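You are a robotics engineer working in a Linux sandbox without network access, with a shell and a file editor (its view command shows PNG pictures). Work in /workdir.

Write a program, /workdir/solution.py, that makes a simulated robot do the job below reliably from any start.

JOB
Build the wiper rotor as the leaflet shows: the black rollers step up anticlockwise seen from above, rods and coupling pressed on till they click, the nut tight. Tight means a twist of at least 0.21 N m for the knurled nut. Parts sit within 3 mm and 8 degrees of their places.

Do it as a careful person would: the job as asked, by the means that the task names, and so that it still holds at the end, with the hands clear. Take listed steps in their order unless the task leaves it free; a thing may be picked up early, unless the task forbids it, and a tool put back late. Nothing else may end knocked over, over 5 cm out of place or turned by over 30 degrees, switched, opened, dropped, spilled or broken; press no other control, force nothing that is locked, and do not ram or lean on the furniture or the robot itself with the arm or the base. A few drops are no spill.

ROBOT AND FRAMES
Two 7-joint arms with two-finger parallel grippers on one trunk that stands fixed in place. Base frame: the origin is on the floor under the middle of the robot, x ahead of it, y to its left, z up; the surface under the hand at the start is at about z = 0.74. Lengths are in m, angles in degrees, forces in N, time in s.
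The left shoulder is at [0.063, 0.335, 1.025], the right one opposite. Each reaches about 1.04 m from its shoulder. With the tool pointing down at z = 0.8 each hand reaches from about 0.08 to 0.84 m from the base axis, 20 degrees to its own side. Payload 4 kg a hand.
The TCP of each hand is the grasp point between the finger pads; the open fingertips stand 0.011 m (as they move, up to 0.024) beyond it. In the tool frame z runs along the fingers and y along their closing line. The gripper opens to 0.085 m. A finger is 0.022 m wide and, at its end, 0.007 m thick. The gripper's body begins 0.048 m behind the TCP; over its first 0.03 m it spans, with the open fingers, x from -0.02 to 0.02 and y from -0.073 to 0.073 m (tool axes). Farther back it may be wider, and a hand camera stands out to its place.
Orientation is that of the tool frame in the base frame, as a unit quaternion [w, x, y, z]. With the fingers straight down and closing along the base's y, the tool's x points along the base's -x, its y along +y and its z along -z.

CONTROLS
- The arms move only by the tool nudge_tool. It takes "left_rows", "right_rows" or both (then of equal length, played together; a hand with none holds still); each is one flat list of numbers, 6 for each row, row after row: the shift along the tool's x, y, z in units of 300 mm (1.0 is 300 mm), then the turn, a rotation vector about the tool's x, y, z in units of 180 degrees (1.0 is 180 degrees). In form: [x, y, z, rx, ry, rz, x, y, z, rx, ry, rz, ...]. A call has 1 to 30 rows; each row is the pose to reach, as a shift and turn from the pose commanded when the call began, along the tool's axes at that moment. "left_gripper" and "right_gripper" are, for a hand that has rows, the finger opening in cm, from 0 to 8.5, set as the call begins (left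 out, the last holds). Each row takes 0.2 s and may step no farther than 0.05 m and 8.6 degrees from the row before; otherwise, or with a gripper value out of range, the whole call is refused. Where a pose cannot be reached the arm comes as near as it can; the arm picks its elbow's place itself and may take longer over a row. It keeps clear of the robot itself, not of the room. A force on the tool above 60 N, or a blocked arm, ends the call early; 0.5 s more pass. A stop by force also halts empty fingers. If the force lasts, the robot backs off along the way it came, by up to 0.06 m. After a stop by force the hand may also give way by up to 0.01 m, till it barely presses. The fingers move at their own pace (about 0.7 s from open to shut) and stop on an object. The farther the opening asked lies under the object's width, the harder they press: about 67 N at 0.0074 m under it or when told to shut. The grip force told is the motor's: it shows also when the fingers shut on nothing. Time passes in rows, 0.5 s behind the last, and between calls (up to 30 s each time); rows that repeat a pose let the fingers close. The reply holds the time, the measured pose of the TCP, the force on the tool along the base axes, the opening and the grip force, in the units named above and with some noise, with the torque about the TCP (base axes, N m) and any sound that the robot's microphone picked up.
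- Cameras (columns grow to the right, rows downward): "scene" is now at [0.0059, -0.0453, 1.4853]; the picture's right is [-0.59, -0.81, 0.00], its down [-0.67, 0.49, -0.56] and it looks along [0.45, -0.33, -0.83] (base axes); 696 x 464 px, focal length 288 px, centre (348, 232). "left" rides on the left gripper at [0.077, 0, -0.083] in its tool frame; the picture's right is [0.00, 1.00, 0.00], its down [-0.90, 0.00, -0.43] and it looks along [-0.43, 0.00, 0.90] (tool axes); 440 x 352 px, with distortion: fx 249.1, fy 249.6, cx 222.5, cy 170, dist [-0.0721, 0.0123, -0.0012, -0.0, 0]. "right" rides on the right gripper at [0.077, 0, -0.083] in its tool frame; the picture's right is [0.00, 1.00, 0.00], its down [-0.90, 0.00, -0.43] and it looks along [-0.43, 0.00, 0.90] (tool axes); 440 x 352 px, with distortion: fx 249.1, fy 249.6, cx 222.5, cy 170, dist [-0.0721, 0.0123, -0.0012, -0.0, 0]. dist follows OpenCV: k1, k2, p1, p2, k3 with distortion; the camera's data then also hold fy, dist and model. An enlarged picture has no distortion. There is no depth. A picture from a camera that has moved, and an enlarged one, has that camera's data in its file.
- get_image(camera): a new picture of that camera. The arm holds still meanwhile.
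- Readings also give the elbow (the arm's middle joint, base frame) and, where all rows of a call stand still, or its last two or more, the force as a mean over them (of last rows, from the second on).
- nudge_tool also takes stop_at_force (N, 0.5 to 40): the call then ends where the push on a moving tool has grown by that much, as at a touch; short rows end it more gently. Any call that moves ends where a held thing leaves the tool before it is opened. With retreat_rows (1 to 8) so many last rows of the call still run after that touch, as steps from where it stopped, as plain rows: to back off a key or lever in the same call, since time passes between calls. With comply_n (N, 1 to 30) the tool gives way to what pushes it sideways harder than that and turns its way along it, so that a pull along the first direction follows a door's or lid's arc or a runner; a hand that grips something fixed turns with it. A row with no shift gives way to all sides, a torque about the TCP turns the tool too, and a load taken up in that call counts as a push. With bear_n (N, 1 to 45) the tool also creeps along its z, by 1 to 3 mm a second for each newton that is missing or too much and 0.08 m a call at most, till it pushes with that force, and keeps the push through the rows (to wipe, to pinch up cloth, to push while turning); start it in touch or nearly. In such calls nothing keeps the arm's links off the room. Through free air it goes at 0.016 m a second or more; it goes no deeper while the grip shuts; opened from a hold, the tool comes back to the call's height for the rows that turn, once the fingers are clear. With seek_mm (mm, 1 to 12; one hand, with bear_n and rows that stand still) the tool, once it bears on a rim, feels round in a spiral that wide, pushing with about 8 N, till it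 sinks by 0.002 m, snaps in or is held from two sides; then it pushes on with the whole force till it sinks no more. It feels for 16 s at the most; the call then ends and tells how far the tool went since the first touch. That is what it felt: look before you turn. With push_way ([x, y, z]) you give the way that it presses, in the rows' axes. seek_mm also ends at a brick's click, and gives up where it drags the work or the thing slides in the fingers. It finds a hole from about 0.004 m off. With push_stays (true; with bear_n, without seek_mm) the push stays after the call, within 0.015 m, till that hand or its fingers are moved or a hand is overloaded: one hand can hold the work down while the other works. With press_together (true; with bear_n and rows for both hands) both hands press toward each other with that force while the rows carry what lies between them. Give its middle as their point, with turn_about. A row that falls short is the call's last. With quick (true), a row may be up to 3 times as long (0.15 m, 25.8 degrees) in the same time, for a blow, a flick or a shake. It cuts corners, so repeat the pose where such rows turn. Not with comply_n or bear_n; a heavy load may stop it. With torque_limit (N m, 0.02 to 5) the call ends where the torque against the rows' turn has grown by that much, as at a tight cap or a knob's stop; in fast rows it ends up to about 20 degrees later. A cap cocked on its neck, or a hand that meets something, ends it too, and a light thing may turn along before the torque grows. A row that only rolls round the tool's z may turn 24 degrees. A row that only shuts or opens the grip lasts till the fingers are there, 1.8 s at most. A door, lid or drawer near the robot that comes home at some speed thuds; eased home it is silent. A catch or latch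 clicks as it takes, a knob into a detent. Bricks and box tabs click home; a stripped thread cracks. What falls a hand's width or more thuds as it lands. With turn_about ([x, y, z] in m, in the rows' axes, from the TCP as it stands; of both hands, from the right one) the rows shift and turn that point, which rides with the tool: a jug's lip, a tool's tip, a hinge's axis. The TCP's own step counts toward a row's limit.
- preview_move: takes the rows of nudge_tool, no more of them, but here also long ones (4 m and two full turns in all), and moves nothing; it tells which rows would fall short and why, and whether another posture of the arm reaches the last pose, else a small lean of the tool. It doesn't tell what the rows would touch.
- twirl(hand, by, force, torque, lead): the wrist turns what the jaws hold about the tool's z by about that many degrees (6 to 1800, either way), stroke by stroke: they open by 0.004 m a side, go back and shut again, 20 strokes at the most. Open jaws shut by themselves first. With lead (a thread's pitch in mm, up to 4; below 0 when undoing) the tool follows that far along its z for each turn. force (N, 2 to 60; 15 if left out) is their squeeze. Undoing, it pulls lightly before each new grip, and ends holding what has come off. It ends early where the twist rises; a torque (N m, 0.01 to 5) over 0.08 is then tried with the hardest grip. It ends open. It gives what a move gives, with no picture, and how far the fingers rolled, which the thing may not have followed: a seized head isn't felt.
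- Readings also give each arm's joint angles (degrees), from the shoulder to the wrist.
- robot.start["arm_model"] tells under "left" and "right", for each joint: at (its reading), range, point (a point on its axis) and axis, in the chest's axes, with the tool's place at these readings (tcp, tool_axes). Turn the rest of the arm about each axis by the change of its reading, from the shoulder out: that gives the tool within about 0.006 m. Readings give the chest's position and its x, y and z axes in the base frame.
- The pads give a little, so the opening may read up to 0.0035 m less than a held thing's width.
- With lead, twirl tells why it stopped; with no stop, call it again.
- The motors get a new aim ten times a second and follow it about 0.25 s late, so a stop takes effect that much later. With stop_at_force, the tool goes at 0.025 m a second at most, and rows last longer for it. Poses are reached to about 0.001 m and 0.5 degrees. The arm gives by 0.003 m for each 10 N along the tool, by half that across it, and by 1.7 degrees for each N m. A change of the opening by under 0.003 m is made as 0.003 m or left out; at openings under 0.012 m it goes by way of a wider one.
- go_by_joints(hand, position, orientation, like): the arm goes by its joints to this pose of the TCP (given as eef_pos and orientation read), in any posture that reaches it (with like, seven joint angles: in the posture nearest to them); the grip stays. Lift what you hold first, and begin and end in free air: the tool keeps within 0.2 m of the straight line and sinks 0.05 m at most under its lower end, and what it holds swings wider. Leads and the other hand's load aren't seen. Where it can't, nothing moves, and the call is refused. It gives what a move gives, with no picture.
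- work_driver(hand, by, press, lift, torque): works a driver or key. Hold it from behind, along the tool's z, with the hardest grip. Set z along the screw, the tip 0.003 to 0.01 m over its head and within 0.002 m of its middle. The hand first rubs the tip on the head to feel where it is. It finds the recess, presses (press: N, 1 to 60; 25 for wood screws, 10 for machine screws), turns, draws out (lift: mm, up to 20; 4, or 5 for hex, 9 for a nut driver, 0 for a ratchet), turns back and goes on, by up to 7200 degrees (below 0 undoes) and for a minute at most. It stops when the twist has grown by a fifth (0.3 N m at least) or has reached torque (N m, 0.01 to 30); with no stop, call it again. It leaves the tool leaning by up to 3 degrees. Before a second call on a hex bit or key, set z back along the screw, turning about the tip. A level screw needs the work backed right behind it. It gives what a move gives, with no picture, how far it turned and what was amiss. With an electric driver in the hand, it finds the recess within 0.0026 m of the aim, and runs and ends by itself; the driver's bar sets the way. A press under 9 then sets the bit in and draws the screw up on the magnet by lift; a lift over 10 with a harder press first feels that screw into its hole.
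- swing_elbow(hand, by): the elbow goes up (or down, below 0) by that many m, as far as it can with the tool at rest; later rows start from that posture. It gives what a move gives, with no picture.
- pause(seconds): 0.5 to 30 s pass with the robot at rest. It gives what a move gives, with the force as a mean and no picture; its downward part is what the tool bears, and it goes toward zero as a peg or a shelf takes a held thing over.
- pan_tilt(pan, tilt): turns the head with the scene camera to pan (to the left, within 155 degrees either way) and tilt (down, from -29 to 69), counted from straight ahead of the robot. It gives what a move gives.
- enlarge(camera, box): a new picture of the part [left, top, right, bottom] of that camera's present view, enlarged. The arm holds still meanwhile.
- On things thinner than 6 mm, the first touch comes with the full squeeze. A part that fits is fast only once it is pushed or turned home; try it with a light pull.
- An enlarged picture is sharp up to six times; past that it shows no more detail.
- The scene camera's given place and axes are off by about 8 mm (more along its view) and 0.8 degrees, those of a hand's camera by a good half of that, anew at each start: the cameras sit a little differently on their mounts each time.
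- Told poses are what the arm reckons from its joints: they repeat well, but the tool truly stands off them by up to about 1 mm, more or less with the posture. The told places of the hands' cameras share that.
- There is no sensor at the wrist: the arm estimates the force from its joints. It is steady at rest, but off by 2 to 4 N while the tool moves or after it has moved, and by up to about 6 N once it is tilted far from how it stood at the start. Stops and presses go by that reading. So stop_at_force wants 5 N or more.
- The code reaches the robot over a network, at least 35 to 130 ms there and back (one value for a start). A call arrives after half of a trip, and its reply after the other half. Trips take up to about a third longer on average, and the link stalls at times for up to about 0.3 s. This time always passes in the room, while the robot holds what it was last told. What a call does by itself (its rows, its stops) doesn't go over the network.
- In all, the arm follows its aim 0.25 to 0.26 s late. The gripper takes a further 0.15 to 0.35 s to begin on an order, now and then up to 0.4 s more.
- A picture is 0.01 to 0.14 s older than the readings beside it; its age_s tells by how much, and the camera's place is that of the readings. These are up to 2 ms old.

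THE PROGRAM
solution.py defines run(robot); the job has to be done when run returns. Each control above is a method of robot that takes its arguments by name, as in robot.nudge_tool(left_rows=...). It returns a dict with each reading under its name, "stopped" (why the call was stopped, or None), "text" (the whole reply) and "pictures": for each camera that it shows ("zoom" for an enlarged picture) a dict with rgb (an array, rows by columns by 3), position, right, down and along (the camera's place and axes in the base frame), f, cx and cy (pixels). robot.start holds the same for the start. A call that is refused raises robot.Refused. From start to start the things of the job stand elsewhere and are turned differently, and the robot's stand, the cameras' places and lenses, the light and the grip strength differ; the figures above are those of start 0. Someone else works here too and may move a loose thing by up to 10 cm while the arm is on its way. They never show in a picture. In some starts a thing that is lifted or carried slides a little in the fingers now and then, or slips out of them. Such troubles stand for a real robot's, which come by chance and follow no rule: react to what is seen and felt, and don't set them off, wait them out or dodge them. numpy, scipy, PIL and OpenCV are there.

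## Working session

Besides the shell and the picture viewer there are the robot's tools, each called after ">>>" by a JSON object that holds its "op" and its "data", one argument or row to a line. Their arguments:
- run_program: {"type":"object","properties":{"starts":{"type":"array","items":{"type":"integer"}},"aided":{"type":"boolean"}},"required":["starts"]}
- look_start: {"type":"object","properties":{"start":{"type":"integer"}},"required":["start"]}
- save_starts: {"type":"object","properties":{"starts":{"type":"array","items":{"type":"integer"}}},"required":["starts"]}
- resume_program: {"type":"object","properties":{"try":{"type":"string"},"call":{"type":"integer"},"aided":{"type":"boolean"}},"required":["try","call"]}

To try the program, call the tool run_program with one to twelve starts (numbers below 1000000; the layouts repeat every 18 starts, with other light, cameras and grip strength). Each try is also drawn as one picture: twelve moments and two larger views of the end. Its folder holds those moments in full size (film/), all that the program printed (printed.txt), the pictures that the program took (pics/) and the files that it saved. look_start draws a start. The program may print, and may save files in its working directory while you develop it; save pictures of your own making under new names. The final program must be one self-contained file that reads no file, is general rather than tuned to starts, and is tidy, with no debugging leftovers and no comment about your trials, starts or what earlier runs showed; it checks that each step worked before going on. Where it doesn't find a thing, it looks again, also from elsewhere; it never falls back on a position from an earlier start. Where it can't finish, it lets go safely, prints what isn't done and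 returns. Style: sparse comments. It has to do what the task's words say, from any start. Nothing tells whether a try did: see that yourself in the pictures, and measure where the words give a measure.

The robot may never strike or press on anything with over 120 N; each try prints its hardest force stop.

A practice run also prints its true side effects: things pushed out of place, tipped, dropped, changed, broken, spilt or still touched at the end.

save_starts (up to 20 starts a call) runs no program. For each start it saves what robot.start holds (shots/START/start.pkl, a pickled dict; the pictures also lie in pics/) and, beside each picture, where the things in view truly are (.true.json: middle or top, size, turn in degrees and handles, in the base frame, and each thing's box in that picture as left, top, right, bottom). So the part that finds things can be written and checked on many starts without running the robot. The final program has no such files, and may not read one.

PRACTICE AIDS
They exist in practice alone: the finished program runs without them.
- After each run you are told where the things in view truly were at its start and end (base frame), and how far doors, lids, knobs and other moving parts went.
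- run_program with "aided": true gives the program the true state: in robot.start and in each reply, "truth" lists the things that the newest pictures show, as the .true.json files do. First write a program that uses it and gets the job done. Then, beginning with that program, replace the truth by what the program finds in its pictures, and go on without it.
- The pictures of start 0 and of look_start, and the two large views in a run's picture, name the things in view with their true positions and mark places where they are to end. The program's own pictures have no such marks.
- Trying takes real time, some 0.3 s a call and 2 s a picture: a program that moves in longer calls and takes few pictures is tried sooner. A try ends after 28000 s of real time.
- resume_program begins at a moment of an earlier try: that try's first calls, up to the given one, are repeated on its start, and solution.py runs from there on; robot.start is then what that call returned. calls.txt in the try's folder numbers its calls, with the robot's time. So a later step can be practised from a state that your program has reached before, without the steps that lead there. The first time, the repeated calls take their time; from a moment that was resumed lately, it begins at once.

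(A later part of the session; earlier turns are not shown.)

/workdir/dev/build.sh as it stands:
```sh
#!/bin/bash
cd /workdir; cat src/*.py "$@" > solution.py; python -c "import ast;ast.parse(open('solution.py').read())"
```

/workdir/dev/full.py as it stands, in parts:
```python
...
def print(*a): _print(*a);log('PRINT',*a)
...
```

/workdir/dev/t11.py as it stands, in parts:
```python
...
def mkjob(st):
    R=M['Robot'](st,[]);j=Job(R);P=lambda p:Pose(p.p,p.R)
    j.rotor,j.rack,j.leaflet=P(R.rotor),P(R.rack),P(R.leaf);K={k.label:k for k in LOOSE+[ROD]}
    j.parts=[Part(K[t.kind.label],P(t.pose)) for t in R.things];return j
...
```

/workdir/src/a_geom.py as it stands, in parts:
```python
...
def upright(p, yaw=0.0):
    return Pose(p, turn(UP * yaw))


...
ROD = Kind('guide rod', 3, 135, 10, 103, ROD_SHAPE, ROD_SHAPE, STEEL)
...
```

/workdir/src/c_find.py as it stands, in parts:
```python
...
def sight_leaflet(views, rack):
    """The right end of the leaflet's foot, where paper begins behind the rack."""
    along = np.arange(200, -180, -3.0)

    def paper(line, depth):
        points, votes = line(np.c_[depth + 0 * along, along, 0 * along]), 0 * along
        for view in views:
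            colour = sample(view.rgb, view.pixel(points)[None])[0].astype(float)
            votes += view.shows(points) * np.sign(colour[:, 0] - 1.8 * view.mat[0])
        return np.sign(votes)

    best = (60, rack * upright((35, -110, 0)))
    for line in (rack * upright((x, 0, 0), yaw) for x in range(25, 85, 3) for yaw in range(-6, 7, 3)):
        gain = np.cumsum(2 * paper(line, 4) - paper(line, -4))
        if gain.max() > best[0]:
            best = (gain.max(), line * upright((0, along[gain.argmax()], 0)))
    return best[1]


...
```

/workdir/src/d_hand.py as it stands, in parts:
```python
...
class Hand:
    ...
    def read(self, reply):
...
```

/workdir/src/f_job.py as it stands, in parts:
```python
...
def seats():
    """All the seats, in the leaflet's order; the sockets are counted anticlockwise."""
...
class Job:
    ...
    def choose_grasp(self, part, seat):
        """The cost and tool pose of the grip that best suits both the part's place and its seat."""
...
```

```bash
cd /workdir; python - <<'E'
import re
p='src/c_find.py';s=open(p).read()
s=s.replace('''    """The right end of the leaflet's foot, where paper begins behind the rack."""''','''    """The right end of the leaflet's foot, where paper begins behind the rack; unseen, all of that strip is shunned."""''')
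s=s.replace("best = (60, rack * upright((35, -110, 0)))","best = (60, rack * upright((25, along[-1], 0)))")
open(p,'w').write(s)
E
awk 'length>120{print FILENAME": "FNR}' src/*.py; sed -n 1,60p dev/t11.py; cat dev/mm.sh
```

```text
exec(open('/workdir/dev/load.py').read())
sys.path.insert(0,'/workdir/dev')
import runpy
M=runpy.run_path('/workdir/dev/mock.py')
def mkjob(st):
    R=M['Robot'](st,[]);j=Job(R);P=lambda p:Pose(p.p,p.R)
    j.rotor,j.rack,j.leaflet=P(R.rotor),P(R.rack),P(R.leaf);K={k.label:k for k in LOOSE+[ROD]}
    j.parts=[Part(K[t.kind.label],P(t.pose)) for t in R.things];return j
if __name__=='__main__':
  for st in range(18):
    j=mkjob(st);S=seats();out=[]
    for k in range(3):
        j.fitted=S[:k];row=[]
        for tilt in (-45,-50,-55,-60):
            rod=Part(ROD,ROD.at_rest(vec(400,0,BENCH),0,90));tool=fallen_grasp(rod,0,tilt);g=tool.inverse()*rod.pose
            row.append(j.placing(g,S[k],j.cloud())[0])
        out.append(np.round(row,1))
    print(st,j.rotor.p[:2].round(),*out)
#!/bin/bash
# mm.sh "start [faults]" ... : runs the mock two at a time
export OMP_NUM_THREADS=1 OPENBLAS_NUM_THREADS=1; cd /workdir
printf '%s\n' "$@" | xargs -P2 -I{} bash -c 'python dev/mock.py {} 2>&1 | cut -c1-170 | uniq -c | tail -${N:-12}'
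```

```bash
cd /workdir; dev/build.sh dev/debug.py dev/full.py; cat > dev/t26.py <<'E'
exec(open('/workdir/dev/t11.py').read().split("if __name__")[0])
for st in range(0,18,2):
    j=mkjob(st);S=seats();j.leaflet=j.rack*upright((25,-178,0))
    rods=[p for p in j.parts if p.kind is ROD]
    print(st,[round(j.choose_grasp(r,S[0])[0],1) for r in rods])
E
python dev/t26.py
```

```text
0 [np.float64(1.1), np.float64(1.1), np.float64(1.1)]
2 [np.float64(0.2), np.float64(0.2), np.float64(0.2)]
4 [np.float64(0.5), np.float64(0.2), np.float64(0.1)]
6 [np.float64(0.5), np.float64(0.5), np.float64(0.2)]
8 [np.float64(2.1), np.float64(2.1), np.float64(2.1)]
10 [np.float64(1.6), np.float64(1.6), np.float64(1.3)]
12 [np.float64(0.0), np.float64(0.0), np.float64(0.0)]
14 [np.float64(0.5), np.float64(0.5), np.float64(0.5)]
16 [np.float64(2.6), np.float64(2.5), np.float64(2.0)]
```

```bash
cd /workdir; time dev/mm.sh 13 '4 drop13'
```

```text
      1 The nut took a twist of about 0.34 N m.
      1 The rotor is built.
      1 MOCK end 13 on 19 / 19 t 829 jumps 90 calls 489 pics 157 real 124
      1 MOCK slip white roller [678. -78. 753.]
      1 white roller in layer 3 of rod A: the move was cut short
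      1 The nut took a twist of about 0.27 N m.
      1 The rotor is built.
      1 MOCK end 4 on 19 / 19 t 965 jumps 115 calls 531 pics 181 real 184
real	3m3.994s
user	5m2.226s
sys	0m2.645s
```

```bash
cd /workdir; dev/build.sh; rm -rf src_040; cp -r src src_040; cp solution.py /tmp/final_040.py; wc solution.py; grep -n "open(\|pickle\|imwrite\|truth\|log(" solution.py; echo ---; grep -n "#" solution.py | cut -c1-150
```

```text
 2051 12742 99345 solution.py
302:        self.develop(cv2.GaussianBlur(np.log(self.rgb.astype(np.float32) + 20), (0, 0), 0.8))
415:        return colour[..., 1] - colour[..., 0] > 0.45 * np.log((self.mat[1] + 20) / (self.mat[0] + 20))
556:    ratio = np.log((colour + 3.0) / (mat + 3))
---
178:RUN_DOWN = 2160.0       # about how far the nut turns till it meets the dish
202:        self.pinch = pinch      # height of the fingertips over its foot
203:        self.body = body        # its shape once it has fallen over
204:        self.colour = colour    # ranges of lightness and yellowness against the mat
205:        self.face = face        # radius of a circle on the top face, where its colour is read
206:        self.least = least      # how well its edges have to match
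207:        self.slide = slide      # how far it may slide down its rod once let go
208:        self.keyed = not slide  # it has a right way up
253:# From the rack's middle: the wall, the taped-off area, the logger and the places where a part may be put down.
258:# From the right end of its foot.
261:# ---------------------------------------------------------------- seeing
518:# ---------------------------------------------------------------- finding
796:# ---------------------------------------------------------------- moving
987:# ---------------------------------------------------------------- planning
990:LEANS = range(-60, 46, 5)       # the tilts for turning a fallen part
992:GAP = 14.0                      # how much wider than a part the fingers come down
1016:    cramped = max(0, y - 200) / 20 + max(0, 230 - x) / 8    # by the left arm and the trunk
1151:# ---------------------------------------------------------------- the job
1235:        self.held = None      # its pose is in the tool's frame
1238:        self.slot = None      # where the last rod stood
1239:        self.lost = None      # the spot over which a part last slipped out
1240:        self.upset = False    # whether anything may have fallen over
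1241:        self.missed = []      # tool poses that did not work out
1242:        self.bumps = []       # where the fingertips came down on something unknown
1243:        self.wound = 0.0      # how far the nut has been turned
1245:    # -- what is where
1280:    # -- getting about
1340:    # -- looking round
1530:    # -- choosing grips
1677:    # -- picking
1855:    # -- fitting
2016:    # -- the whole job
```

>>> {"op": "run_program", "data": {
  "starts": [148,149,150,151,152,153,154,155,156,157,158,159]
}}

```text
start 148: the program ran to its end; ended at 1583 s after 824 calls; force stops 0; side effects: none; picture: runs/040_start148/film.png
truly, at the start (base frame, m): rotor shaft middle [0.557, -0.215, 0.836], turned 82.0 degrees; thrust ring middle [0.71, -0.047, 0.744], turned -133.0 degrees; short roller middle [0.652, -0.089, 0.75], turned 135.0 degrees; long roller middle [0.432, 0.013, 0.758], turned -45.0 degrees; long roller middle [0.557, 0.044, 0.758], turned -7.0 degrees; thrust ring middle [0.424, -0.087, 0.744], turned -139.0 degrees; long roller middle [0.721, 0.006, 0.758], turned 150.0 degrees; short roller middle [0.579, -0.016, 0.75], turned 19.0 degrees; long roller middle [0.519, -0.008, 0.758], turned 6.0 degrees; thrust ring middle [0.657, 0.045, 0.744], turned 89.0 degrees; long roller middle [0.638, -0.023, 0.758], turned -134.0 degrees; long roller middle [0.341, 0.002, 0.758], turned 12.0 degrees; short roller middle [0.608, 0.069, 0.75], turned 7.0 degrees; top spider middle [0.38, -0.266, 0.75], turned 178.0 degrees; distributor dish middle [0.407, -0.371, 0.747], turned -64.0 degrees; guide rod middle [0.725, -0.235, 0.807], turned -90.0 degrees
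truly, at the end (base frame, m): rotor shaft middle [0.558, -0.215, 0.836], turned 82.0 degrees; thrust ring middle [0.53, -0.249, 0.765], turned -85.0 degrees; short roller middle [0.541, -0.173, 0.779], turned 115.0 degrees; long roller middle [0.602, -0.221, 0.823], turned -102.0 degrees; long roller middle [0.542, -0.174, 0.807], turned -75.0 degrees; thrust ring middle [0.541, -0.174, 0.765], turned 99.0 degrees; long roller middle [0.542, -0.174, 0.843], turned 62.0 degrees; short roller middle [0.531, -0.248, 0.815], turned 52.0 degrees; long roller middle [0.601, -0.221, 0.787], turned -57.0 degrees; thrust ring middle [0.601, -0.221, 0.765], turned -42.0 degrees; long roller middle [0.531, -0.248, 0.787], turned -99.0 degrees; long roller middle [0.531, -0.249, 0.843], turned 13.0 degrees; short roller middle [0.602, -0.221, 0.851], turned -46.0 degrees; top spider middle [0.554, -0.205, 0.873], turned -158.0 degrees; distributor dish middle [0.557, -0.215, 0.89], turned -171.0 degrees; guide rod middle [0.541, -0.174, 0.812], turned -4.0 degrees
guide rod B: the guide rod has left the fingers
white roller in layer 3 of rod A: the move was cut short
distributor dish: the move was cut short
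knurled nut: the move was cut short
The nut took a twist of about 0.28 N m.
The rotor is built.

start 149: the program ran to its end; ended at 1311 s after 724 calls; force stops 0; side effects: none; picture: runs/040_start149/film.png
truly, at the start (base frame, m): rotor shaft middle [0.48, -0.132, 0.836], turned -88.0 degrees; thrust ring middle [0.619, -0.134, 0.744], turned -175.0 degrees; short roller middle [0.456, 0.198, 0.75], turned 2.0 degrees; long roller middle [0.472, 0.114, 0.758], turned -100.0 degrees; long roller middle [0.437, 0.006, 0.758], turned -98.0 degrees; thrust ring middle [0.303, -0.116, 0.744], turned -100.0 degrees; long roller middle [0.325, -0.008, 0.758], turned -154.0 degrees; short roller middle [0.275, 0.04, 0.75], turned -90.0 degrees; long roller middle [0.319, 0.155, 0.758], turned -161.0 degrees; thrust ring middle [0.33, 0.05, 0.744], turned -168.0 degrees; long roller middle [0.355, -0.1, 0.758], turned -139.0 degrees; long roller middle [0.204, 0.08, 0.758], turned -32.0 degrees; short roller middle [0.592, -0.062, 0.75], turned -128.0 degrees; top spider middle [0.436, -0.39, 0.75], turned 111.0 degrees; distributor dish middle [0.496, -0.271, 0.747], turned 37.0 degrees; guide rod middle [0.625, -0.185, 0.807], turned -90.0 degrees
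truly, at the end (base frame, m): rotor shaft middle [0.482, -0.13, 0.836], turned -103.0 degrees; thrust ring middle [0.512, -0.098, 0.765], turned 114.0 degrees; short roller middle [0.495, -0.171, 0.851], turned 40.0 degrees; long roller middle [0.495, -0.171, 0.823], turned -68.0 degrees; long roller middle [0.495, -0.171, 0.787], turned -46.0 degrees; long roller middle [0.511, -0.096, 0.807], turned -176.0 degrees; short roller middle [0.44, -0.12, 0.815], turned -143.0 degrees; long roller middle [0.512, -0.096, 0.843], turned 156.0 degrees; long roller middle [0.439, -0.121, 0.787], turned -173.0 degrees; long roller middle [0.44, -0.12, 0.843], turned -159.0 degrees; short roller middle [0.512, -0.097, 0.779], turned -141.0 degrees; top spider middle [0.485, -0.14, 0.873], turned 17.0 degrees; distributor dish middle [0.482, -0.13, 0.89], turned 68.0 degrees; guide rod middle [0.511, -0.097, 0.812], turned -58.0 degrees; guide rod middle [0.439, -0.12, 0.812], turned 32.0 degrees; guide rod middle [0.495, -0.172, 0.812], turned -143.0 degrees
black roller in layer 3 of rod C: the move was cut short
knurled nut: the move was cut short
The nut took a twist of about 0.60 N m.
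The rotor is built.

start 150: the program ran to its end; ended at 974 s after 618 calls; force stops 0; side effects: none; picture: runs/040_start150/film.png
truly, at the start (base frame, m): rotor shaft middle [0.526, -0.01, 0.836], turned 68.0 degrees; thrust ring middle [0.559, -0.155, 0.744], turned 1.0 degrees; short roller middle [0.338, -0.279, 0.75], turned 140.0 degrees; long roller middle [0.387, -0.117, 0.758], turned 29.0 degrees; long roller middle [0.439, -0.15, 0.758], turned 41.0 degrees; thrust ring middle [0.72, 0.061, 0.744], turned 31.0 degrees; long roller middle [0.665, 0.056, 0.758], turned -49.0 degrees; short roller middle [0.64, -0.064, 0.75], turned 120.0 degrees; long roller middle [0.336, 0.135, 0.758], turned -68.0 degrees; thrust ring middle [0.347, 0.072, 0.744], turned -179.0 degrees; long roller middle [0.705, -0.067, 0.758], turned -79.0 degrees; long roller middle [0.612, -0.153, 0.758], turned -113.0 degrees; short roller middle [0.531, -0.256, 0.75], turned 78.0 degrees; top spider middle [0.578, -0.409, 0.75], turned -179.0 degrees; distributor dish middle [0.407, -0.393, 0.747], turned -75.0 degrees; guide rod middle [0.725, -0.185, 0.807], turned -90.0 degrees
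truly, at the end (base frame, m): rotor shaft middle [0.527, -0.009, 0.836], turned 64.0 degrees; thrust ring middle [0.524, 0.034, 0.765], turned -61.0 degrees; short roller middle [0.568, -0.028, 0.851], turned 99.0 degrees; long roller middle [0.567, -0.029, 0.823], turned 131.0 degrees; long roller middle [0.568, -0.029, 0.787], turned -38.0 degrees; thrust ring middle [0.566, -0.028, 0.765], turned 176.0 degrees; long roller middle [0.491, -0.033, 0.787], turned -81.0 degrees; short roller middle [0.523, 0.035, 0.779], turned -52.0 degrees; long roller middle [0.491, -0.033, 0.843], turned -95.0 degrees; long roller middle [0.524, 0.035, 0.843], turned -141.0 degrees; long roller middle [0.525, 0.035, 0.807], turned 178.0 degrees; short roller middle [0.491, -0.033, 0.815], turned 106.0 degrees; top spider middle [0.527, 0.002, 0.873], turned -176.0 degrees; distributor dish middle [0.528, -0.009, 0.89], turned -32.0 degrees; guide rod middle [0.524, 0.035, 0.812], turned -21.0 degrees; guide rod middle [0.491, -0.034, 0.812], turned -111.0 degrees
black roller in layer 2 of rod B: the black roller is not where it was
The nut took a twist of about 0.25 N m.
The rotor is built.

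start 151: the program ran to its end; ended at 1255 s after 730 calls; force stops 0; side effects: none; picture: runs/040_start151/film.png
truly, at the start (base frame, m): rotor shaft middle [0.54, -0.049, 0.836], turned 90.0 degrees; thrust ring middle [0.625, -0.156, 0.744], turned -26.0 degrees; short roller middle [0.301, -0.154, 0.75], turned -31.0 degrees; long roller middle [0.406, 0.049, 0.758], turned -37.0 degrees; long roller middle [0.587, -0.261, 0.758], turned -140.0 degrees; thrust ring middle [0.361, 0.109, 0.744], turned -9.0 degrees; long roller middle [0.552, 0.047, 0.758], turned -13.0 degrees; short roller middle [0.251, 0.06, 0.75], turned 70.0 degrees; long roller middle [0.428, -0.077, 0.758], turned -122.0 degrees; thrust ring middle [0.654, -0.02, 0.744], turned -109.0 degrees; long roller middle [0.626, 0.07, 0.758], turned 32.0 degrees; long roller middle [0.501, 0.05, 0.758], turned 45.0 degrees; short roller middle [0.543, -0.365, 0.75], turned 158.0 degrees; top spider middle [0.292, -0.022, 0.75], turned 0.0 degrees; distributor dish middle [0.491, -0.166, 0.747], turned -67.0 degrees; guide rod middle [0.675, -0.185, 0.807], turned -90.0 degrees
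truly, at the end (base frame, m): rotor shaft middle [0.541, -0.047, 0.836], turned 82.0 degrees; thrust ring middle [0.525, -0.005, 0.765], turned -89.0 degrees; short roller middle [0.584, -0.053, 0.779], turned -114.0 degrees; long roller middle [0.584, -0.053, 0.843], turned -65.0 degrees; long roller middle [0.525, -0.006, 0.843], turned 173.0 degrees; thrust ring middle [0.514, -0.082, 0.765], turned -51.0 degrees; long roller middle [0.525, -0.005, 0.787], turned -78.0 degrees; short roller middle [0.525, -0.005, 0.815], turned -36.0 degrees; long roller middle [0.583, -0.052, 0.807], turned -45.0 degrees; thrust ring middle [0.584, -0.053, 0.765], turned -158.0 degrees; long roller middle [0.514, -0.081, 0.823], turned 18.0 degrees; long roller middle [0.513, -0.081, 0.787], turned 18.0 degrees; short roller middle [0.514, -0.081, 0.851], turned -165.0 degrees; top spider middle [0.534, -0.055, 0.873], turned -39.0 degrees; distributor dish middle [0.541, -0.046, 0.89], turned 37.0 degrees; guide rod middle [0.584, -0.053, 0.812], turned -109.0 degrees
white roller in layer 2 of rod A: the white roller has left the fingers
distributor dish: the move was cut short
knurled nut: the move was cut short
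The nut took a twist of about 0.27 N m.
The rotor is built.

start 152: the program ran to its end; ended at 3683 s after 1271 calls; force stops 0; side effects: none; picture: runs/040_start152/film.png
truly, at the start (base frame, m): rotor shaft middle [0.682, -0.119, 0.836], turned 175.0 degrees; thrust ring middle [0.588, 0.126, 0.744], turned 124.0 degrees; short roller middle [0.467, 0.087, 0.75], turned 154.0 degrees; long roller middle [0.726, 0.09, 0.758], turned 109.0 degrees; long roller middle [0.393, -0.387, 0.758], turned -126.0 degrees; thrust ring middle [0.514, 0.08, 0.744], turned -23.0 degrees; long roller middle [0.783, -0.063, 0.758], turned -130.0 degrees; short roller middle [0.375, -0.155, 0.75], turned -106.0 degrees; long roller middle [0.674, 0.158, 0.758], turned -4.0 degrees; thrust ring middle [0.474, 0.14, 0.744], turned -22.0 degrees; long roller middle [0.476, 0.0, 0.758], turned 64.0 degrees; long roller middle [0.664, -0.014, 0.758], turned 42.0 degrees; short roller middle [0.573, -0.119, 0.75], turned 107.0 degrees; top spider middle [0.479, -0.29, 0.75], turned -86.0 degrees; distributor dish middle [0.497, -0.13, 0.747], turned -5.0 degrees; guide rod middle [0.775, -0.185, 0.807], turned -90.0 degrees
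truly, at the end (base frame, m): rotor shaft middle [0.682, -0.119, 0.836], turned 176.0 degrees; thrust ring middle [0.642, -0.138, 0.765], turned 115.0 degrees; short roller middle [0.643, -0.137, 0.815], turned 146.0 degrees; long roller middle [0.755, 0.217, 0.753], turned 116.0 degrees; long roller middle [0.718, -0.145, 0.823], turned -154.0 degrees; thrust ring middle [0.685, -0.075, 0.765], turned -95.0 degrees; long roller middle [0.686, -0.076, 0.843], turned 126.0 degrees; short roller middle [0.375, -0.155, 0.75], turned -106.0 degrees; long roller middle [0.685, -0.076, 0.807], turned -99.0 degrees; thrust ring middle [0.719, -0.143, 0.765], turned -121.0 degrees; long roller middle [0.719, -0.143, 0.787], turned -31.0 degrees; long roller middle [0.642, -0.139, 0.787], turned 27.0 degrees; short roller middle [0.685, -0.074, 0.779], turned 142.0 degrees; top spider middle [0.479, -0.29, 0.75], turned -86.0 degrees; distributor dish middle [0.497, -0.13, 0.747], turned -5.0 degrees; guide rod middle [0.686, -0.075, 0.812], turned -139.0 degrees
white roller in layer 1 of rod C: the move was cut short
white roller in layer 3 of rod B: the move was cut short
white roller in layer 3 of rod B: no white roller is to be had
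white roller in layer 3 of rod B: no white roller is to be had
white roller in layer 3 of rod B: no white roller is to be had
white roller in layer 3 of rod B: no white roller is to be had
white roller in layer 3 of rod B: no white roller is to be had
white roller in layer 3 of rod B: no white roller is to be had
white roller in layer 3 of rod B: no white roller is to be had
white roller in layer 3 of rod B: no white roller is to be had
white roller in layer 3 of rod B: no white roller is to be had
Stopped: white roller in layer 3 of rod B keeps failing. Not done: white roller in layer 3 of rod B, black roller in layer 3 of rod C, top spider, distributor dish, knurled nut, coupling

start 153: the program ran to its end; ended at 953 s after 606 calls; force stops 0; side effects: none; picture: runs/040_start153/film.png
truly, at the start (base frame, m): rotor shaft middle [0.606, -0.13, 0.836], turned 164.0 degrees; thrust ring middle [0.477, -0.037, 0.744], turned 111.0 degrees; short roller middle [0.414, -0.277, 0.75], turned -168.0 degrees; long roller middle [0.513, 0.023, 0.758], turned -36.0 degrees; long roller middle [0.352, -0.095, 0.758], turned -115.0 degrees; thrust ring middle [0.631, -0.31, 0.744], turned 45.0 degrees; long roller middle [0.305, -0.174, 0.758], turned -172.0 degrees; short roller middle [0.607, 0.0, 0.75], turned 50.0 degrees; long roller middle [0.477, -0.157, 0.758], turned -152.0 degrees; thrust ring middle [0.429, -0.123, 0.744], turned -146.0 degrees; long roller middle [0.311, 0.049, 0.758], turned 27.0 degrees; long roller middle [0.578, 0.076, 0.758], turned 56.0 degrees; short roller middle [0.408, 0.014, 0.75], turned 63.0 degrees; top spider middle [0.315, -0.305, 0.75], turned 112.0 degrees; distributor dish middle [0.452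, -0.466, 0.747], turned 32.0 degrees; guide rod middle [0.675, -0.285, 0.807], turned -90.0 degrees
truly, at the end (base frame, m): rotor shaft middle [0.606, -0.13, 0.836], turned 156.0 degrees; thrust ring middle [0.624, -0.09, 0.765], turned -13.0 degrees; short roller middle [0.563, -0.134, 0.815], turned -152.0 degrees; long roller middle [0.632, -0.165, 0.787], turned -131.0 degrees; long roller middle [0.631, -0.166, 0.823], turned -55.0 degrees; long roller middle [0.625, -0.09, 0.843], turned 180.0 degrees; short roller middle [0.624, -0.09, 0.779], turned -4.0 degrees; long roller middle [0.563, -0.136, 0.787], turned -177.0 degrees; thrust ring middle [0.562, -0.135, 0.765], turned -142.0 degrees; long roller middle [0.563, -0.135, 0.843], turned -23.0 degrees; long roller middle [0.624, -0.091, 0.807], turned -80.0 degrees; short roller middle [0.633, -0.166, 0.851], turned -42.0 degrees; top spider middle [0.611, -0.12, 0.873], turned 155.0 degrees; distributor dish middle [0.606, -0.13, 0.89], turned 50.0 degrees; guide rod middle [0.624, -0.09, 0.812], turned -30.0 degrees; guide rod middle [0.562, -0.135, 0.812], turned -50.0 degrees
The nut took a twist of about 0.26 N m.
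The rotor is built.

start 154: the program ran to its end; ended at 3969 s after 1327 calls; force stops 0; side effects: rotor roller00 on the floor; picture: runs/040_start154/film.png
truly, at the start (base frame, m): rotor shaft middle [0.571, -0.098, 0.836], turned -81.0 degrees; thrust ring middle [0.724, -0.054, 0.744], turned 150.0 degrees; short roller middle [0.317, 0.127, 0.75], turned -96.0 degrees; long roller middle [0.595, 0.175, 0.758], turned 33.0 degrees; long roller middle [0.363, -0.175, 0.758], turned -11.0 degrees; thrust ring middle [0.61, 0.117, 0.744], turned 33.0 degrees; long roller middle [0.548, 0.064, 0.758], turned 147.0 degrees; short roller middle [0.337, 0.044, 0.75], turned -66.0 degrees; long roller middle [0.386, -0.055, 0.758], turned -131.0 degrees; thrust ring middle [0.519, 0.112, 0.744], turned 20.0 degrees; long roller middle [0.357, -0.227, 0.758], turned 34.0 degrees; long roller middle [0.487, -0.204, 0.758], turned -147.0 degrees; short roller middle [0.495, 0.044, 0.75], turned 92.0 degrees; top spider middle [0.496, -0.306, 0.75], turned -107.0 degrees; distributor dish middle [0.655, -0.319, 0.747], turned -99.0 degrees; guide rod middle [0.725, -0.185, 0.807], turned -90.0 degrees
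truly, at the end (base frame, m): rotor shaft middle [0.572, -0.098, 0.836], turned -81.0 degrees; thrust ring middle [0.588, -0.057, 0.765], turned 73.0 degrees; short roller middle [0.973, -0.402, 0.013], turned 3.0 degrees; long roller middle [0.529, -0.105, 0.843], turned 7.0 degrees; long roller middle [0.6, -0.133, 0.823], turned 63.0 degrees; thrust ring middle [0.599, -0.132, 0.765], turned 12.0 degrees; long roller middle [0.599, -0.133, 0.787], turned -138.0 degrees; short roller middle [0.529, -0.105, 0.815], turned -91.0 degrees; long roller middle [0.588, -0.057, 0.807], turned 64.0 degrees; thrust ring middle [0.528, -0.106, 0.765], turned 8.0 degrees; long roller middle [0.588, -0.057, 0.843], turned 44.0 degrees; long roller middle [0.529, -0.104, 0.787], turned -127.0 degrees; short roller middle [0.588, -0.056, 0.779], turned -173.0 degrees; top spider middle [0.496, -0.306, 0.75], turned -107.0 degrees; distributor dish middle [0.655, -0.319, 0.747], turned -99.0 degrees; guide rod middle [0.588, -0.057, 0.812], turned -36.0 degrees
thrust ring on rod C: the move was cut short
white roller in layer 3 of rod B: the move was cut short
black roller in layer 3 of rod C: the move was cut short
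black roller in layer 3 of rod C: no black roller is to be had
black roller in layer 3 of rod C: no black roller is to be had
black roller in layer 3 of rod C: no black roller is to be had
black roller in layer 3 of rod C: no black roller is to be had
black roller in layer 3 of rod C: no black roller is to be had
black roller in layer 3 of rod C: no black roller is to be had
black roller in layer 3 of rod C: no black roller is to be had
black roller in layer 3 of rod C: no black roller is to be had
black roller in layer 3 of rod C: the black roller is not where it was
Stopped: black roller in layer 3 of rod C keeps failing. Not done: black roller in layer 3 of rod C, top spider, distributor dish, knurled nut, coupling

start 155: the program ran to its end; ended at 964 s after 595 calls; force stops 0; side effects: none; picture: runs/040_start155/film.png
truly, at the start (base frame, m): rotor shaft middle [0.516, -0.183, 0.836], turned 161.0 degrees; thrust ring middle [0.513, 0.058, 0.744], turned 112.0 degrees; short roller middle [0.213, -0.048, 0.75], turned -122.0 degrees; long roller middle [0.393, -0.075, 0.758], turned 96.0 degrees; long roller middle [0.382, 0.006, 0.758], turned 68.0 degrees; thrust ring middle [0.594, -0.05, 0.744], turned 62.0 degrees; long roller middle [0.321, -0.148, 0.758], turned 86.0 degrees; short roller middle [0.284, 0.045, 0.75], turned -42.0 degrees; long roller middle [0.522, -0.013, 0.758], turned -59.0 degrees; thrust ring middle [0.269, -0.224, 0.744], turned 114.0 degrees; long roller middle [0.443, 0.036, 0.758], turned -45.0 degrees; long roller middle [0.332, -0.036, 0.758], turned -97.0 degrees; short roller middle [0.392, -0.149, 0.75], turned -160.0 degrees; top spider middle [0.407, -0.433, 0.75], turned 159.0 degrees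; distributor dish middle [0.272, -0.411, 0.747], turned 11.0 degrees; guide rod middle [0.625, -0.185, 0.807], turned -90.0 degrees
truly, at the end (base frame, m): rotor shaft middle [0.518, -0.182, 0.836], turned 158.0 degrees; thrust ring middle [0.474, -0.188, 0.765], turned 106.0 degrees; short roller middle [0.546, -0.216, 0.851], turned 131.0 degrees; long roller middle [0.475, -0.188, 0.787], turned 74.0 degrees; long roller middle [0.535, -0.14, 0.843], turned 56.0 degrees; thrust ring middle [0.535, -0.141, 0.765], turned -41.0 degrees; long roller middle [0.536, -0.14, 0.807], turned 78.0 degrees; short roller middle [0.476, -0.188, 0.815], turned -81.0 degrees; long roller middle [0.545, -0.217, 0.787], turned 16.0 degrees; long roller middle [0.545, -0.216, 0.823], turned 24.0 degrees; long roller middle [0.476, -0.188, 0.843], turned -129.0 degrees; short roller middle [0.534, -0.141, 0.779], turned -107.0 degrees; top spider middle [0.525, -0.19, 0.873], turned 38.0 degrees; distributor dish middle [0.518, -0.182, 0.89], turned 9.0 degrees; guide rod middle [0.535, -0.141, 0.812], turned -37.0 degrees; guide rod middle [0.475, -0.188, 0.812], turned -57.0 degrees
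The nut took a twist of about 0.27 N m.
The rotor is built.

start 156: the program ran to its end; ended at 1219 s after 679 calls; force stops 0; side effects: none; picture: runs/040_start156/film.png
truly, at the start (base frame, m): rotor shaft middle [0.55, -0.142, 0.836], turned 89.0 degrees; thrust ring middle [0.364, 0.008, 0.744], turned 159.0 degrees; short roller middle [0.52, -0.289, 0.75], turned -38.0 degrees; long roller middle [0.377, -0.222, 0.758], turned 162.0 degrees; long roller middle [0.361, -0.057, 0.758], turned 152.0 degrees; thrust ring middle [0.664, -0.114, 0.744], turned -46.0 degrees; long roller middle [0.434, -0.213, 0.758], turned 72.0 degrees; short roller middle [0.317, -0.115, 0.75], turned 154.0 degrees; long roller middle [0.563, 0.019, 0.758], turned 146.0 degrees; thrust ring middle [0.565, -0.355, 0.744], turned -105.0 degrees; long roller middle [0.284, -0.164, 0.758], turned -163.0 degrees; long roller middle [0.467, -0.31, 0.758], turned 49.0 degrees; short roller middle [0.294, -0.262, 0.75], turned -41.0 degrees; top spider middle [0.387, -0.514, 0.75], turned 10.0 degrees; distributor dish middle [0.625, -0.466, 0.747], turned 100.0 degrees; guide rod middle [0.675, -0.285, 0.807], turned -90.0 degrees
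truly, at the end (base frame, m): rotor shaft middle [0.554, -0.14, 0.836], turned 76.0 degrees; thrust ring middle [0.523, -0.172, 0.765], turned 119.0 degrees; short roller middle [0.597, -0.15, 0.779], turned -85.0 degrees; long roller middle [0.524, -0.172, 0.823], turned 161.0 degrees; long roller middle [0.598, -0.151, 0.843], turned 129.0 degrees; thrust ring middle [0.597, -0.15, 0.765], turned -58.0 degrees; long roller middle [0.542, -0.098, 0.787], turned 26.0 degrees; short roller middle [0.541, -0.099, 0.815], turned 59.0 degrees; long roller middle [0.523, -0.172, 0.787], turned 146.0 degrees; thrust ring middle [0.541, -0.099, 0.765], turned -159.0 degrees; long roller middle [0.541, -0.099, 0.843], turned -86.0 degrees; long roller middle [0.597, -0.151, 0.807], turned 68.0 degrees; short roller middle [0.524, -0.173, 0.851], turned -154.0 degrees; top spider middle [0.565, -0.143, 0.873], turned 77.0 degrees; distributor dish middle [0.554, -0.141, 0.89], turned -167.0 degrees; guide rod middle [0.597, -0.151, 0.812], turned -103.0 degrees
distributor dish: the move was cut short
The nut took a twist of about 0.56 N m.
The rotor is built.

start 157: the program ran to its end; ended at 963 s after 591 calls; force stops 0; side effects: none; picture: runs/040_start157/film.png
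truly, at the start (base frame, m): rotor shaft middle [0.517, -0.153, 0.836], turned -105.0 degrees; thrust ring middle [0.632, -0.177, 0.744], turned -83.0 degrees; short roller middle [0.384, -0.105, 0.75], turned 91.0 degrees; long roller middle [0.743, 0.039, 0.758], turned 31.0 degrees; long roller middle [0.514, -0.03, 0.758], turned -37.0 degrees; thrust ring middle [0.553, -0.312, 0.744], turned 16.0 degrees; long roller middle [0.621, -0.032, 0.758], turned -32.0 degrees; short roller middle [0.529, 0.03, 0.75], turned 164.0 degrees; long roller middle [0.391, -0.024, 0.758], turned 177.0 degrees; thrust ring middle [0.348, -0.241, 0.744], turned -36.0 degrees; long roller middle [0.629, -0.086, 0.758], turned 164.0 degrees; long roller middle [0.392, -0.156, 0.758], turned 111.0 degrees; short roller middle [0.679, -0.142, 0.75], turned -51.0 degrees; top spider middle [0.438, -0.307, 0.75], turned -97.0 degrees; distributor dish middle [0.403, -0.484, 0.747], turned -76.0 degrees; guide rod middle [0.725, -0.285, 0.807], turned -90.0 degrees
truly, at the end (base frame, m): rotor shaft middle [0.519, -0.15, 0.836], turned -109.0 degrees; thrust ring middle [0.552, -0.121, 0.765], turned -97.0 degrees; short roller middle [0.553, -0.12, 0.779], turned 103.0 degrees; long roller middle [0.478, -0.137, 0.843], turned -8.0 degrees; long roller middle [0.478, -0.137, 0.787], turned -65.0 degrees; thrust ring middle [0.478, -0.136, 0.765], turned 20.0 degrees; long roller middle [0.529, -0.194, 0.823], turned 15.0 degrees; short roller middle [0.529, -0.193, 0.851], turned -159.0 degrees; long roller middle [0.552, -0.122, 0.843], turned 148.0 degrees; thrust ring middle [0.528, -0.194, 0.765], turned 29.0 degrees; long roller middle [0.553, -0.121, 0.807], turned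 116.0 degrees; long roller middle [0.528, -0.192, 0.787], turned 161.0 degrees; short roller middle [0.478, -0.137, 0.815], turned -70.0 degrees; top spider middle [0.509, -0.147, 0.873], turned -109.0 degrees; distributor dish middle [0.519, -0.151, 0.89], turned -56.0 degrees; guide rod middle [0.552, -0.121, 0.812], turned -50.0 degrees
The nut took a twist of about 0.29 N m.
The rotor is built.

start 158: the program ran to its end; ended at 979 s after 626 calls; force stops 0; side effects: none; picture: runs/040_start158/film.png
truly, at the start (base frame, m): rotor shaft middle [0.4, -0.057, 0.836], turned -97.0 degrees; thrust ring middle [0.537, -0.124, 0.744], turned -69.0 degrees; short roller middle [0.595, 0.106, 0.75], turned -157.0 degrees; long roller middle [0.292, 0.059, 0.758], turned 20.0 degrees; long roller middle [0.448, -0.244, 0.758], turned -3.0 degrees; thrust ring middle [0.508, 0.02, 0.744], turned -145.0 degrees; long roller middle [0.287, -0.001, 0.758], turned -50.0 degrees; short roller middle [0.348, 0.144, 0.75], turned -3.0 degrees; long roller middle [0.378, 0.063, 0.758], turned -137.0 degrees; thrust ring middle [0.495, 0.128, 0.744], turned 139.0 degrees; long roller middle [0.278, -0.06, 0.758], turned -147.0 degrees; long roller middle [0.547, -0.067, 0.758], turned 146.0 degrees; short roller middle [0.622, -0.098, 0.75], turned -122.0 degrees; top spider middle [0.271, -0.299, 0.75], turned -163.0 degrees; distributor dish middle [0.478, -0.355, 0.747], turned -124.0 degrees; guide rod middle [0.625, -0.185, 0.807], turned -90.0 degrees
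truly, at the end (base frame, m): rotor shaft middle [0.403, -0.055, 0.836], turned -103.0 degrees; thrust ring middle [0.361, -0.045, 0.765], turned -104.0 degrees; short roller middle [0.416, -0.097, 0.851], turned -120.0 degrees; long roller middle [0.434, -0.023, 0.843], turned -25.0 degrees; long roller middle [0.361, -0.044, 0.843], turned 2.0 degrees; thrust ring middle [0.433, -0.023, 0.765], turned -112.0 degrees; long roller middle [0.433, -0.022, 0.807], turned -23.0 degrees; short roller middle [0.434, -0.023, 0.779], turned 59.0 degrees; long roller middle [0.361, -0.044, 0.787], turned 178.0 degrees; thrust ring middle [0.416, -0.097, 0.765], turned 173.0 degrees; long roller middle [0.415, -0.097, 0.787], turned -105.0 degrees; long roller middle [0.416, -0.097, 0.823], turned -163.0 degrees; short roller middle [0.361, -0.045, 0.815], turned -154.0 degrees; top spider middle [0.393, -0.052, 0.873], turned -104.0 degrees; distributor dish middle [0.403, -0.055, 0.89], turned -74.0 degrees; guide rod middle [0.433, -0.023, 0.812], turned -54.0 degrees
top spider: the move was cut short
The nut took a twist of about 0.25 N m.
The rotor is built.

start 159: the program ran to its end; ended at 1134 s after 515 calls; force stops 0; side effects: none; picture: runs/040_start159/film.png
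truly, at the start (base frame, m): rotor shaft middle [0.338, -0.35, 0.836], turned -37.0 degrees; thrust ring middle [0.354, 0.018, 0.744], turned 77.0 degrees; short roller middle [0.433, 0.031, 0.75], turned 134.0 degrees; long roller middle [0.536, 0.102, 0.758], turned 9.0 degrees; long roller middle [0.57, -0.069, 0.758], turned 77.0 degrees; thrust ring middle [0.486, 0.01, 0.744], turned -112.0 degrees; long roller middle [0.685, -0.041, 0.758], turned -61.0 degrees; short roller middle [0.308, -0.036, 0.75], turned 175.0 degrees; long roller middle [0.272, 0.064, 0.758], turned 90.0 degrees; thrust ring middle [0.613, -0.121, 0.744], turned -68.0 degrees; long roller middle [0.668, -0.09, 0.758], turned -102.0 degrees; long roller middle [0.6, -0.257, 0.758], turned -62.0 degrees; short roller middle [0.538, -0.26, 0.75], turned -135.0 degrees; top spider middle [0.421, -0.141, 0.75], turned -165.0 degrees; distributor dish middle [0.603, -0.346, 0.747], turned -84.0 degrees; guide rod middle [0.675, -0.235, 0.807], turned -90.0 degrees
truly, at the end (base frame, m): rotor shaft middle [0.339, -0.35, 0.836], turned -36.0 degrees; thrust ring middle [0.354, 0.018, 0.744], turned 77.0 degrees; short roller middle [0.433, 0.031, 0.75], turned 134.0 degrees; long roller middle [0.536, 0.102, 0.758], turned 9.0 degrees; long roller middle [0.57, -0.069, 0.758], turned 77.0 degrees; thrust ring middle [0.486, 0.01, 0.744], turned -112.0 degrees; long roller middle [0.685, -0.041, 0.758], turned -61.0 degrees; short roller middle [0.308, -0.036, 0.75], turned 175.0 degrees; long roller middle [0.272, 0.064, 0.758], turned 90.0 degrees; thrust ring middle [0.596, -0.15, 0.744], turned -74.0 degrees; long roller middle [0.668, -0.09, 0.758], turned -102.0 degrees;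 long roller middle [0.6, -0.257, 0.758], turned -62.0 degrees; short roller middle [0.538, -0.26, 0.75], turned -135.0 degrees; top spider middle [0.421, -0.141, 0.75], turned -165.0 degrees; distributor dish middle [0.603, -0.346, 0.747], turned -84.0 degrees; guide rod middle [0.382, -0.355, 0.812], turned -105.0 degrees
thrust ring on rod A: the fingers did not get hold of the thrust ring
thrust ring on rod A: the fingers did not get hold of the thrust ring
thrust ring on rod A: the fingers did not get hold of the thrust ring
thrust ring on rod A: the fingers did not get hold of the thrust ring
thrust ring on rod A: the fingers did not get hold of the thrust ring
thrust ring on rod A: the fingers did not get hold of the thrust ring
thrust ring on rod A: the fingers did not get hold of the thrust ring
thrust ring on rod A: the fingers did not get hold of the thrust ring
thrust ring on rod A: the fingers did not get hold of the thrust ring
thrust ring on rod A: the fingers did not get hold of the thrust ring
Stopped: thrust ring on rod A keeps failing. Not done: thrust ring on rod A, thrust ring on rod B, thrust ring on rod C, black roller in layer 1 of rod A, white roller in layer 1 of rod B, white roller in layer 1 of rod C, white roller in layer 2 of rod A, black roller in layer 2 of rod B, white roller in layer 2 of rod C, white roller in layer 3 of rod A, white roller in layer 3 of rod B, black roller in layer 3 of rod C, top spider, distributor dish, knurled nut, coupling
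```

```bash
cd /workdir; ls runs/040_start159 | head; ls runs/040_start159/pics | wc -l; grep -n "" runs/040_start159/calls.txt | sed -n 95,200p | cut -c1-200
```

```text
calls.txt
film
film.png
pics
printed.txt
solution.py
498
95:95 163.8 s enlarge
96:96 163.9 s enlarge
97:97 165.7 s go_by_joints
98:98 165.7 s enlarge
99:99 165.8 s enlarge
100:100 168.1 s go_by_joints
101:101 168.1 s enlarge
102:102 168.2 s enlarge
103:103 181.0 s go_by_joints
104:104 181.1 s enlarge
105:105 181.1 s enlarge
106:106 183.8 s go_by_joints
107:107 183.9 s enlarge
108:108 183.9 s enlarge
109:109 185.6 s go_by_joints
110:110 185.6 s enlarge
111:111 185.7 s enlarge
112:112 189.6 s go_by_joints
113:113 189.7 s enlarge
114:114 189.7 s enlarge
115:115 191.6 s go_by_joints
116:116 191.6 s enlarge
117:117 191.7 s enlarge
118:118 193.8 s go_by_joints
119:119 193.9 s enlarge
120:120 193.9 s enlarge
121:121 226.6 s go_by_joints
122:122 226.7 s enlarge
123:123 230.6 s go_by_joints
124:124 230.6 s enlarge
125:125 237.5 s go_by_joints
126:126 237.6 s enlarge
127:127 242.9 s nudge_tool
128:128 244.9 s go_by_joints
129:129 246.0 s nudge_tool
130:130 246.1 s enlarge
131:131 247.2 s nudge_tool
132:132 248.2 s nudge_tool
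133:133 249.7 s nudge_tool
134:134 251.3 s nudge_tool
135:135 252.6 s nudge_tool
136:136 254.2 s nudge_tool
137:137 259.9 s go_by_joints
138:138 259.9 s enlarge
139:139 260.0 s enlarge
140:140 261.8 s go_by_joints
141:141 261.9 s enlarge
142:142 261.9 s enlarge
143:143 264.2 s go_by_joints
144:144 264.3 s enlarge
145:145 264.3 s enlarge
146:146 278.4 s go_by_joints
147:147 278.5 s enlarge
148:148 278.6 s enlarge
149:149 281.2 s go_by_joints
150:150 281.3 s enlarge
151:151 281.4 s enlarge
152:152 283.2 s go_by_joints
153:153 283.2 s enlarge
154:154 283.3 s enlarge
155:155 287.2 s go_by_joints
156:156 287.2 s enlarge
157:157 287.3 s enlarge
158:158 289.0 s go_by_joints
159:159 289.1 s enlarge
160:160 289.1 s enlarge
161:161 291.2 s go_by_joints
162:162 291.3 s enlarge
163:163 291.4 s enlarge
164:164 323.9 s go_by_joints
165:165 323.9 s enlarge
166:166 327.8 s go_by_joints
167:167 327.9 s enlarge
168:168 334.8 s go_by_joints
169:169 334.8 s enlarge
170:170 339.9 s nudge_tool
171:171 343.0 s go_by_joints
172:172 344.1 s nudge_tool
173:173 344.1 s enlarge
174:174 345.3 s nudge_tool
175:175 346.3 s nudge_tool
176:176 348.0 s nudge_tool
177:177 349.6 s nudge_tool
178:178 350.9 s nudge_tool
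179:179 353.1 s nudge_tool
180:180 359.4 s go_by_joints
181:181 359.4 s enlarge
182:182 359.5 s enlarge
183:183 361.1 s go_by_joints
184:184 361.2 s enlarge
185:185 361.3 s enlarge
186:186 363.5 s go_by_joints
187:187 363.6 s enlarge
188:188 363.6 s enlarge
189:189 376.5 s go_by_joints
190:190 376.6 s enlarge
191:191 376.6 s enlarge
192:192 379.3 s go_by_joints
193:193 379.4 s enlarge
194:194 379.4 s enlarge
195:195 381.1 s go_by_joints
196:196 381.1 s enlarge
197:197 381.2 s enlarge
198:198 385.1 s go_by_joints
199:199 385.2 s enlarge
200:200 385.2 s enlarge
```

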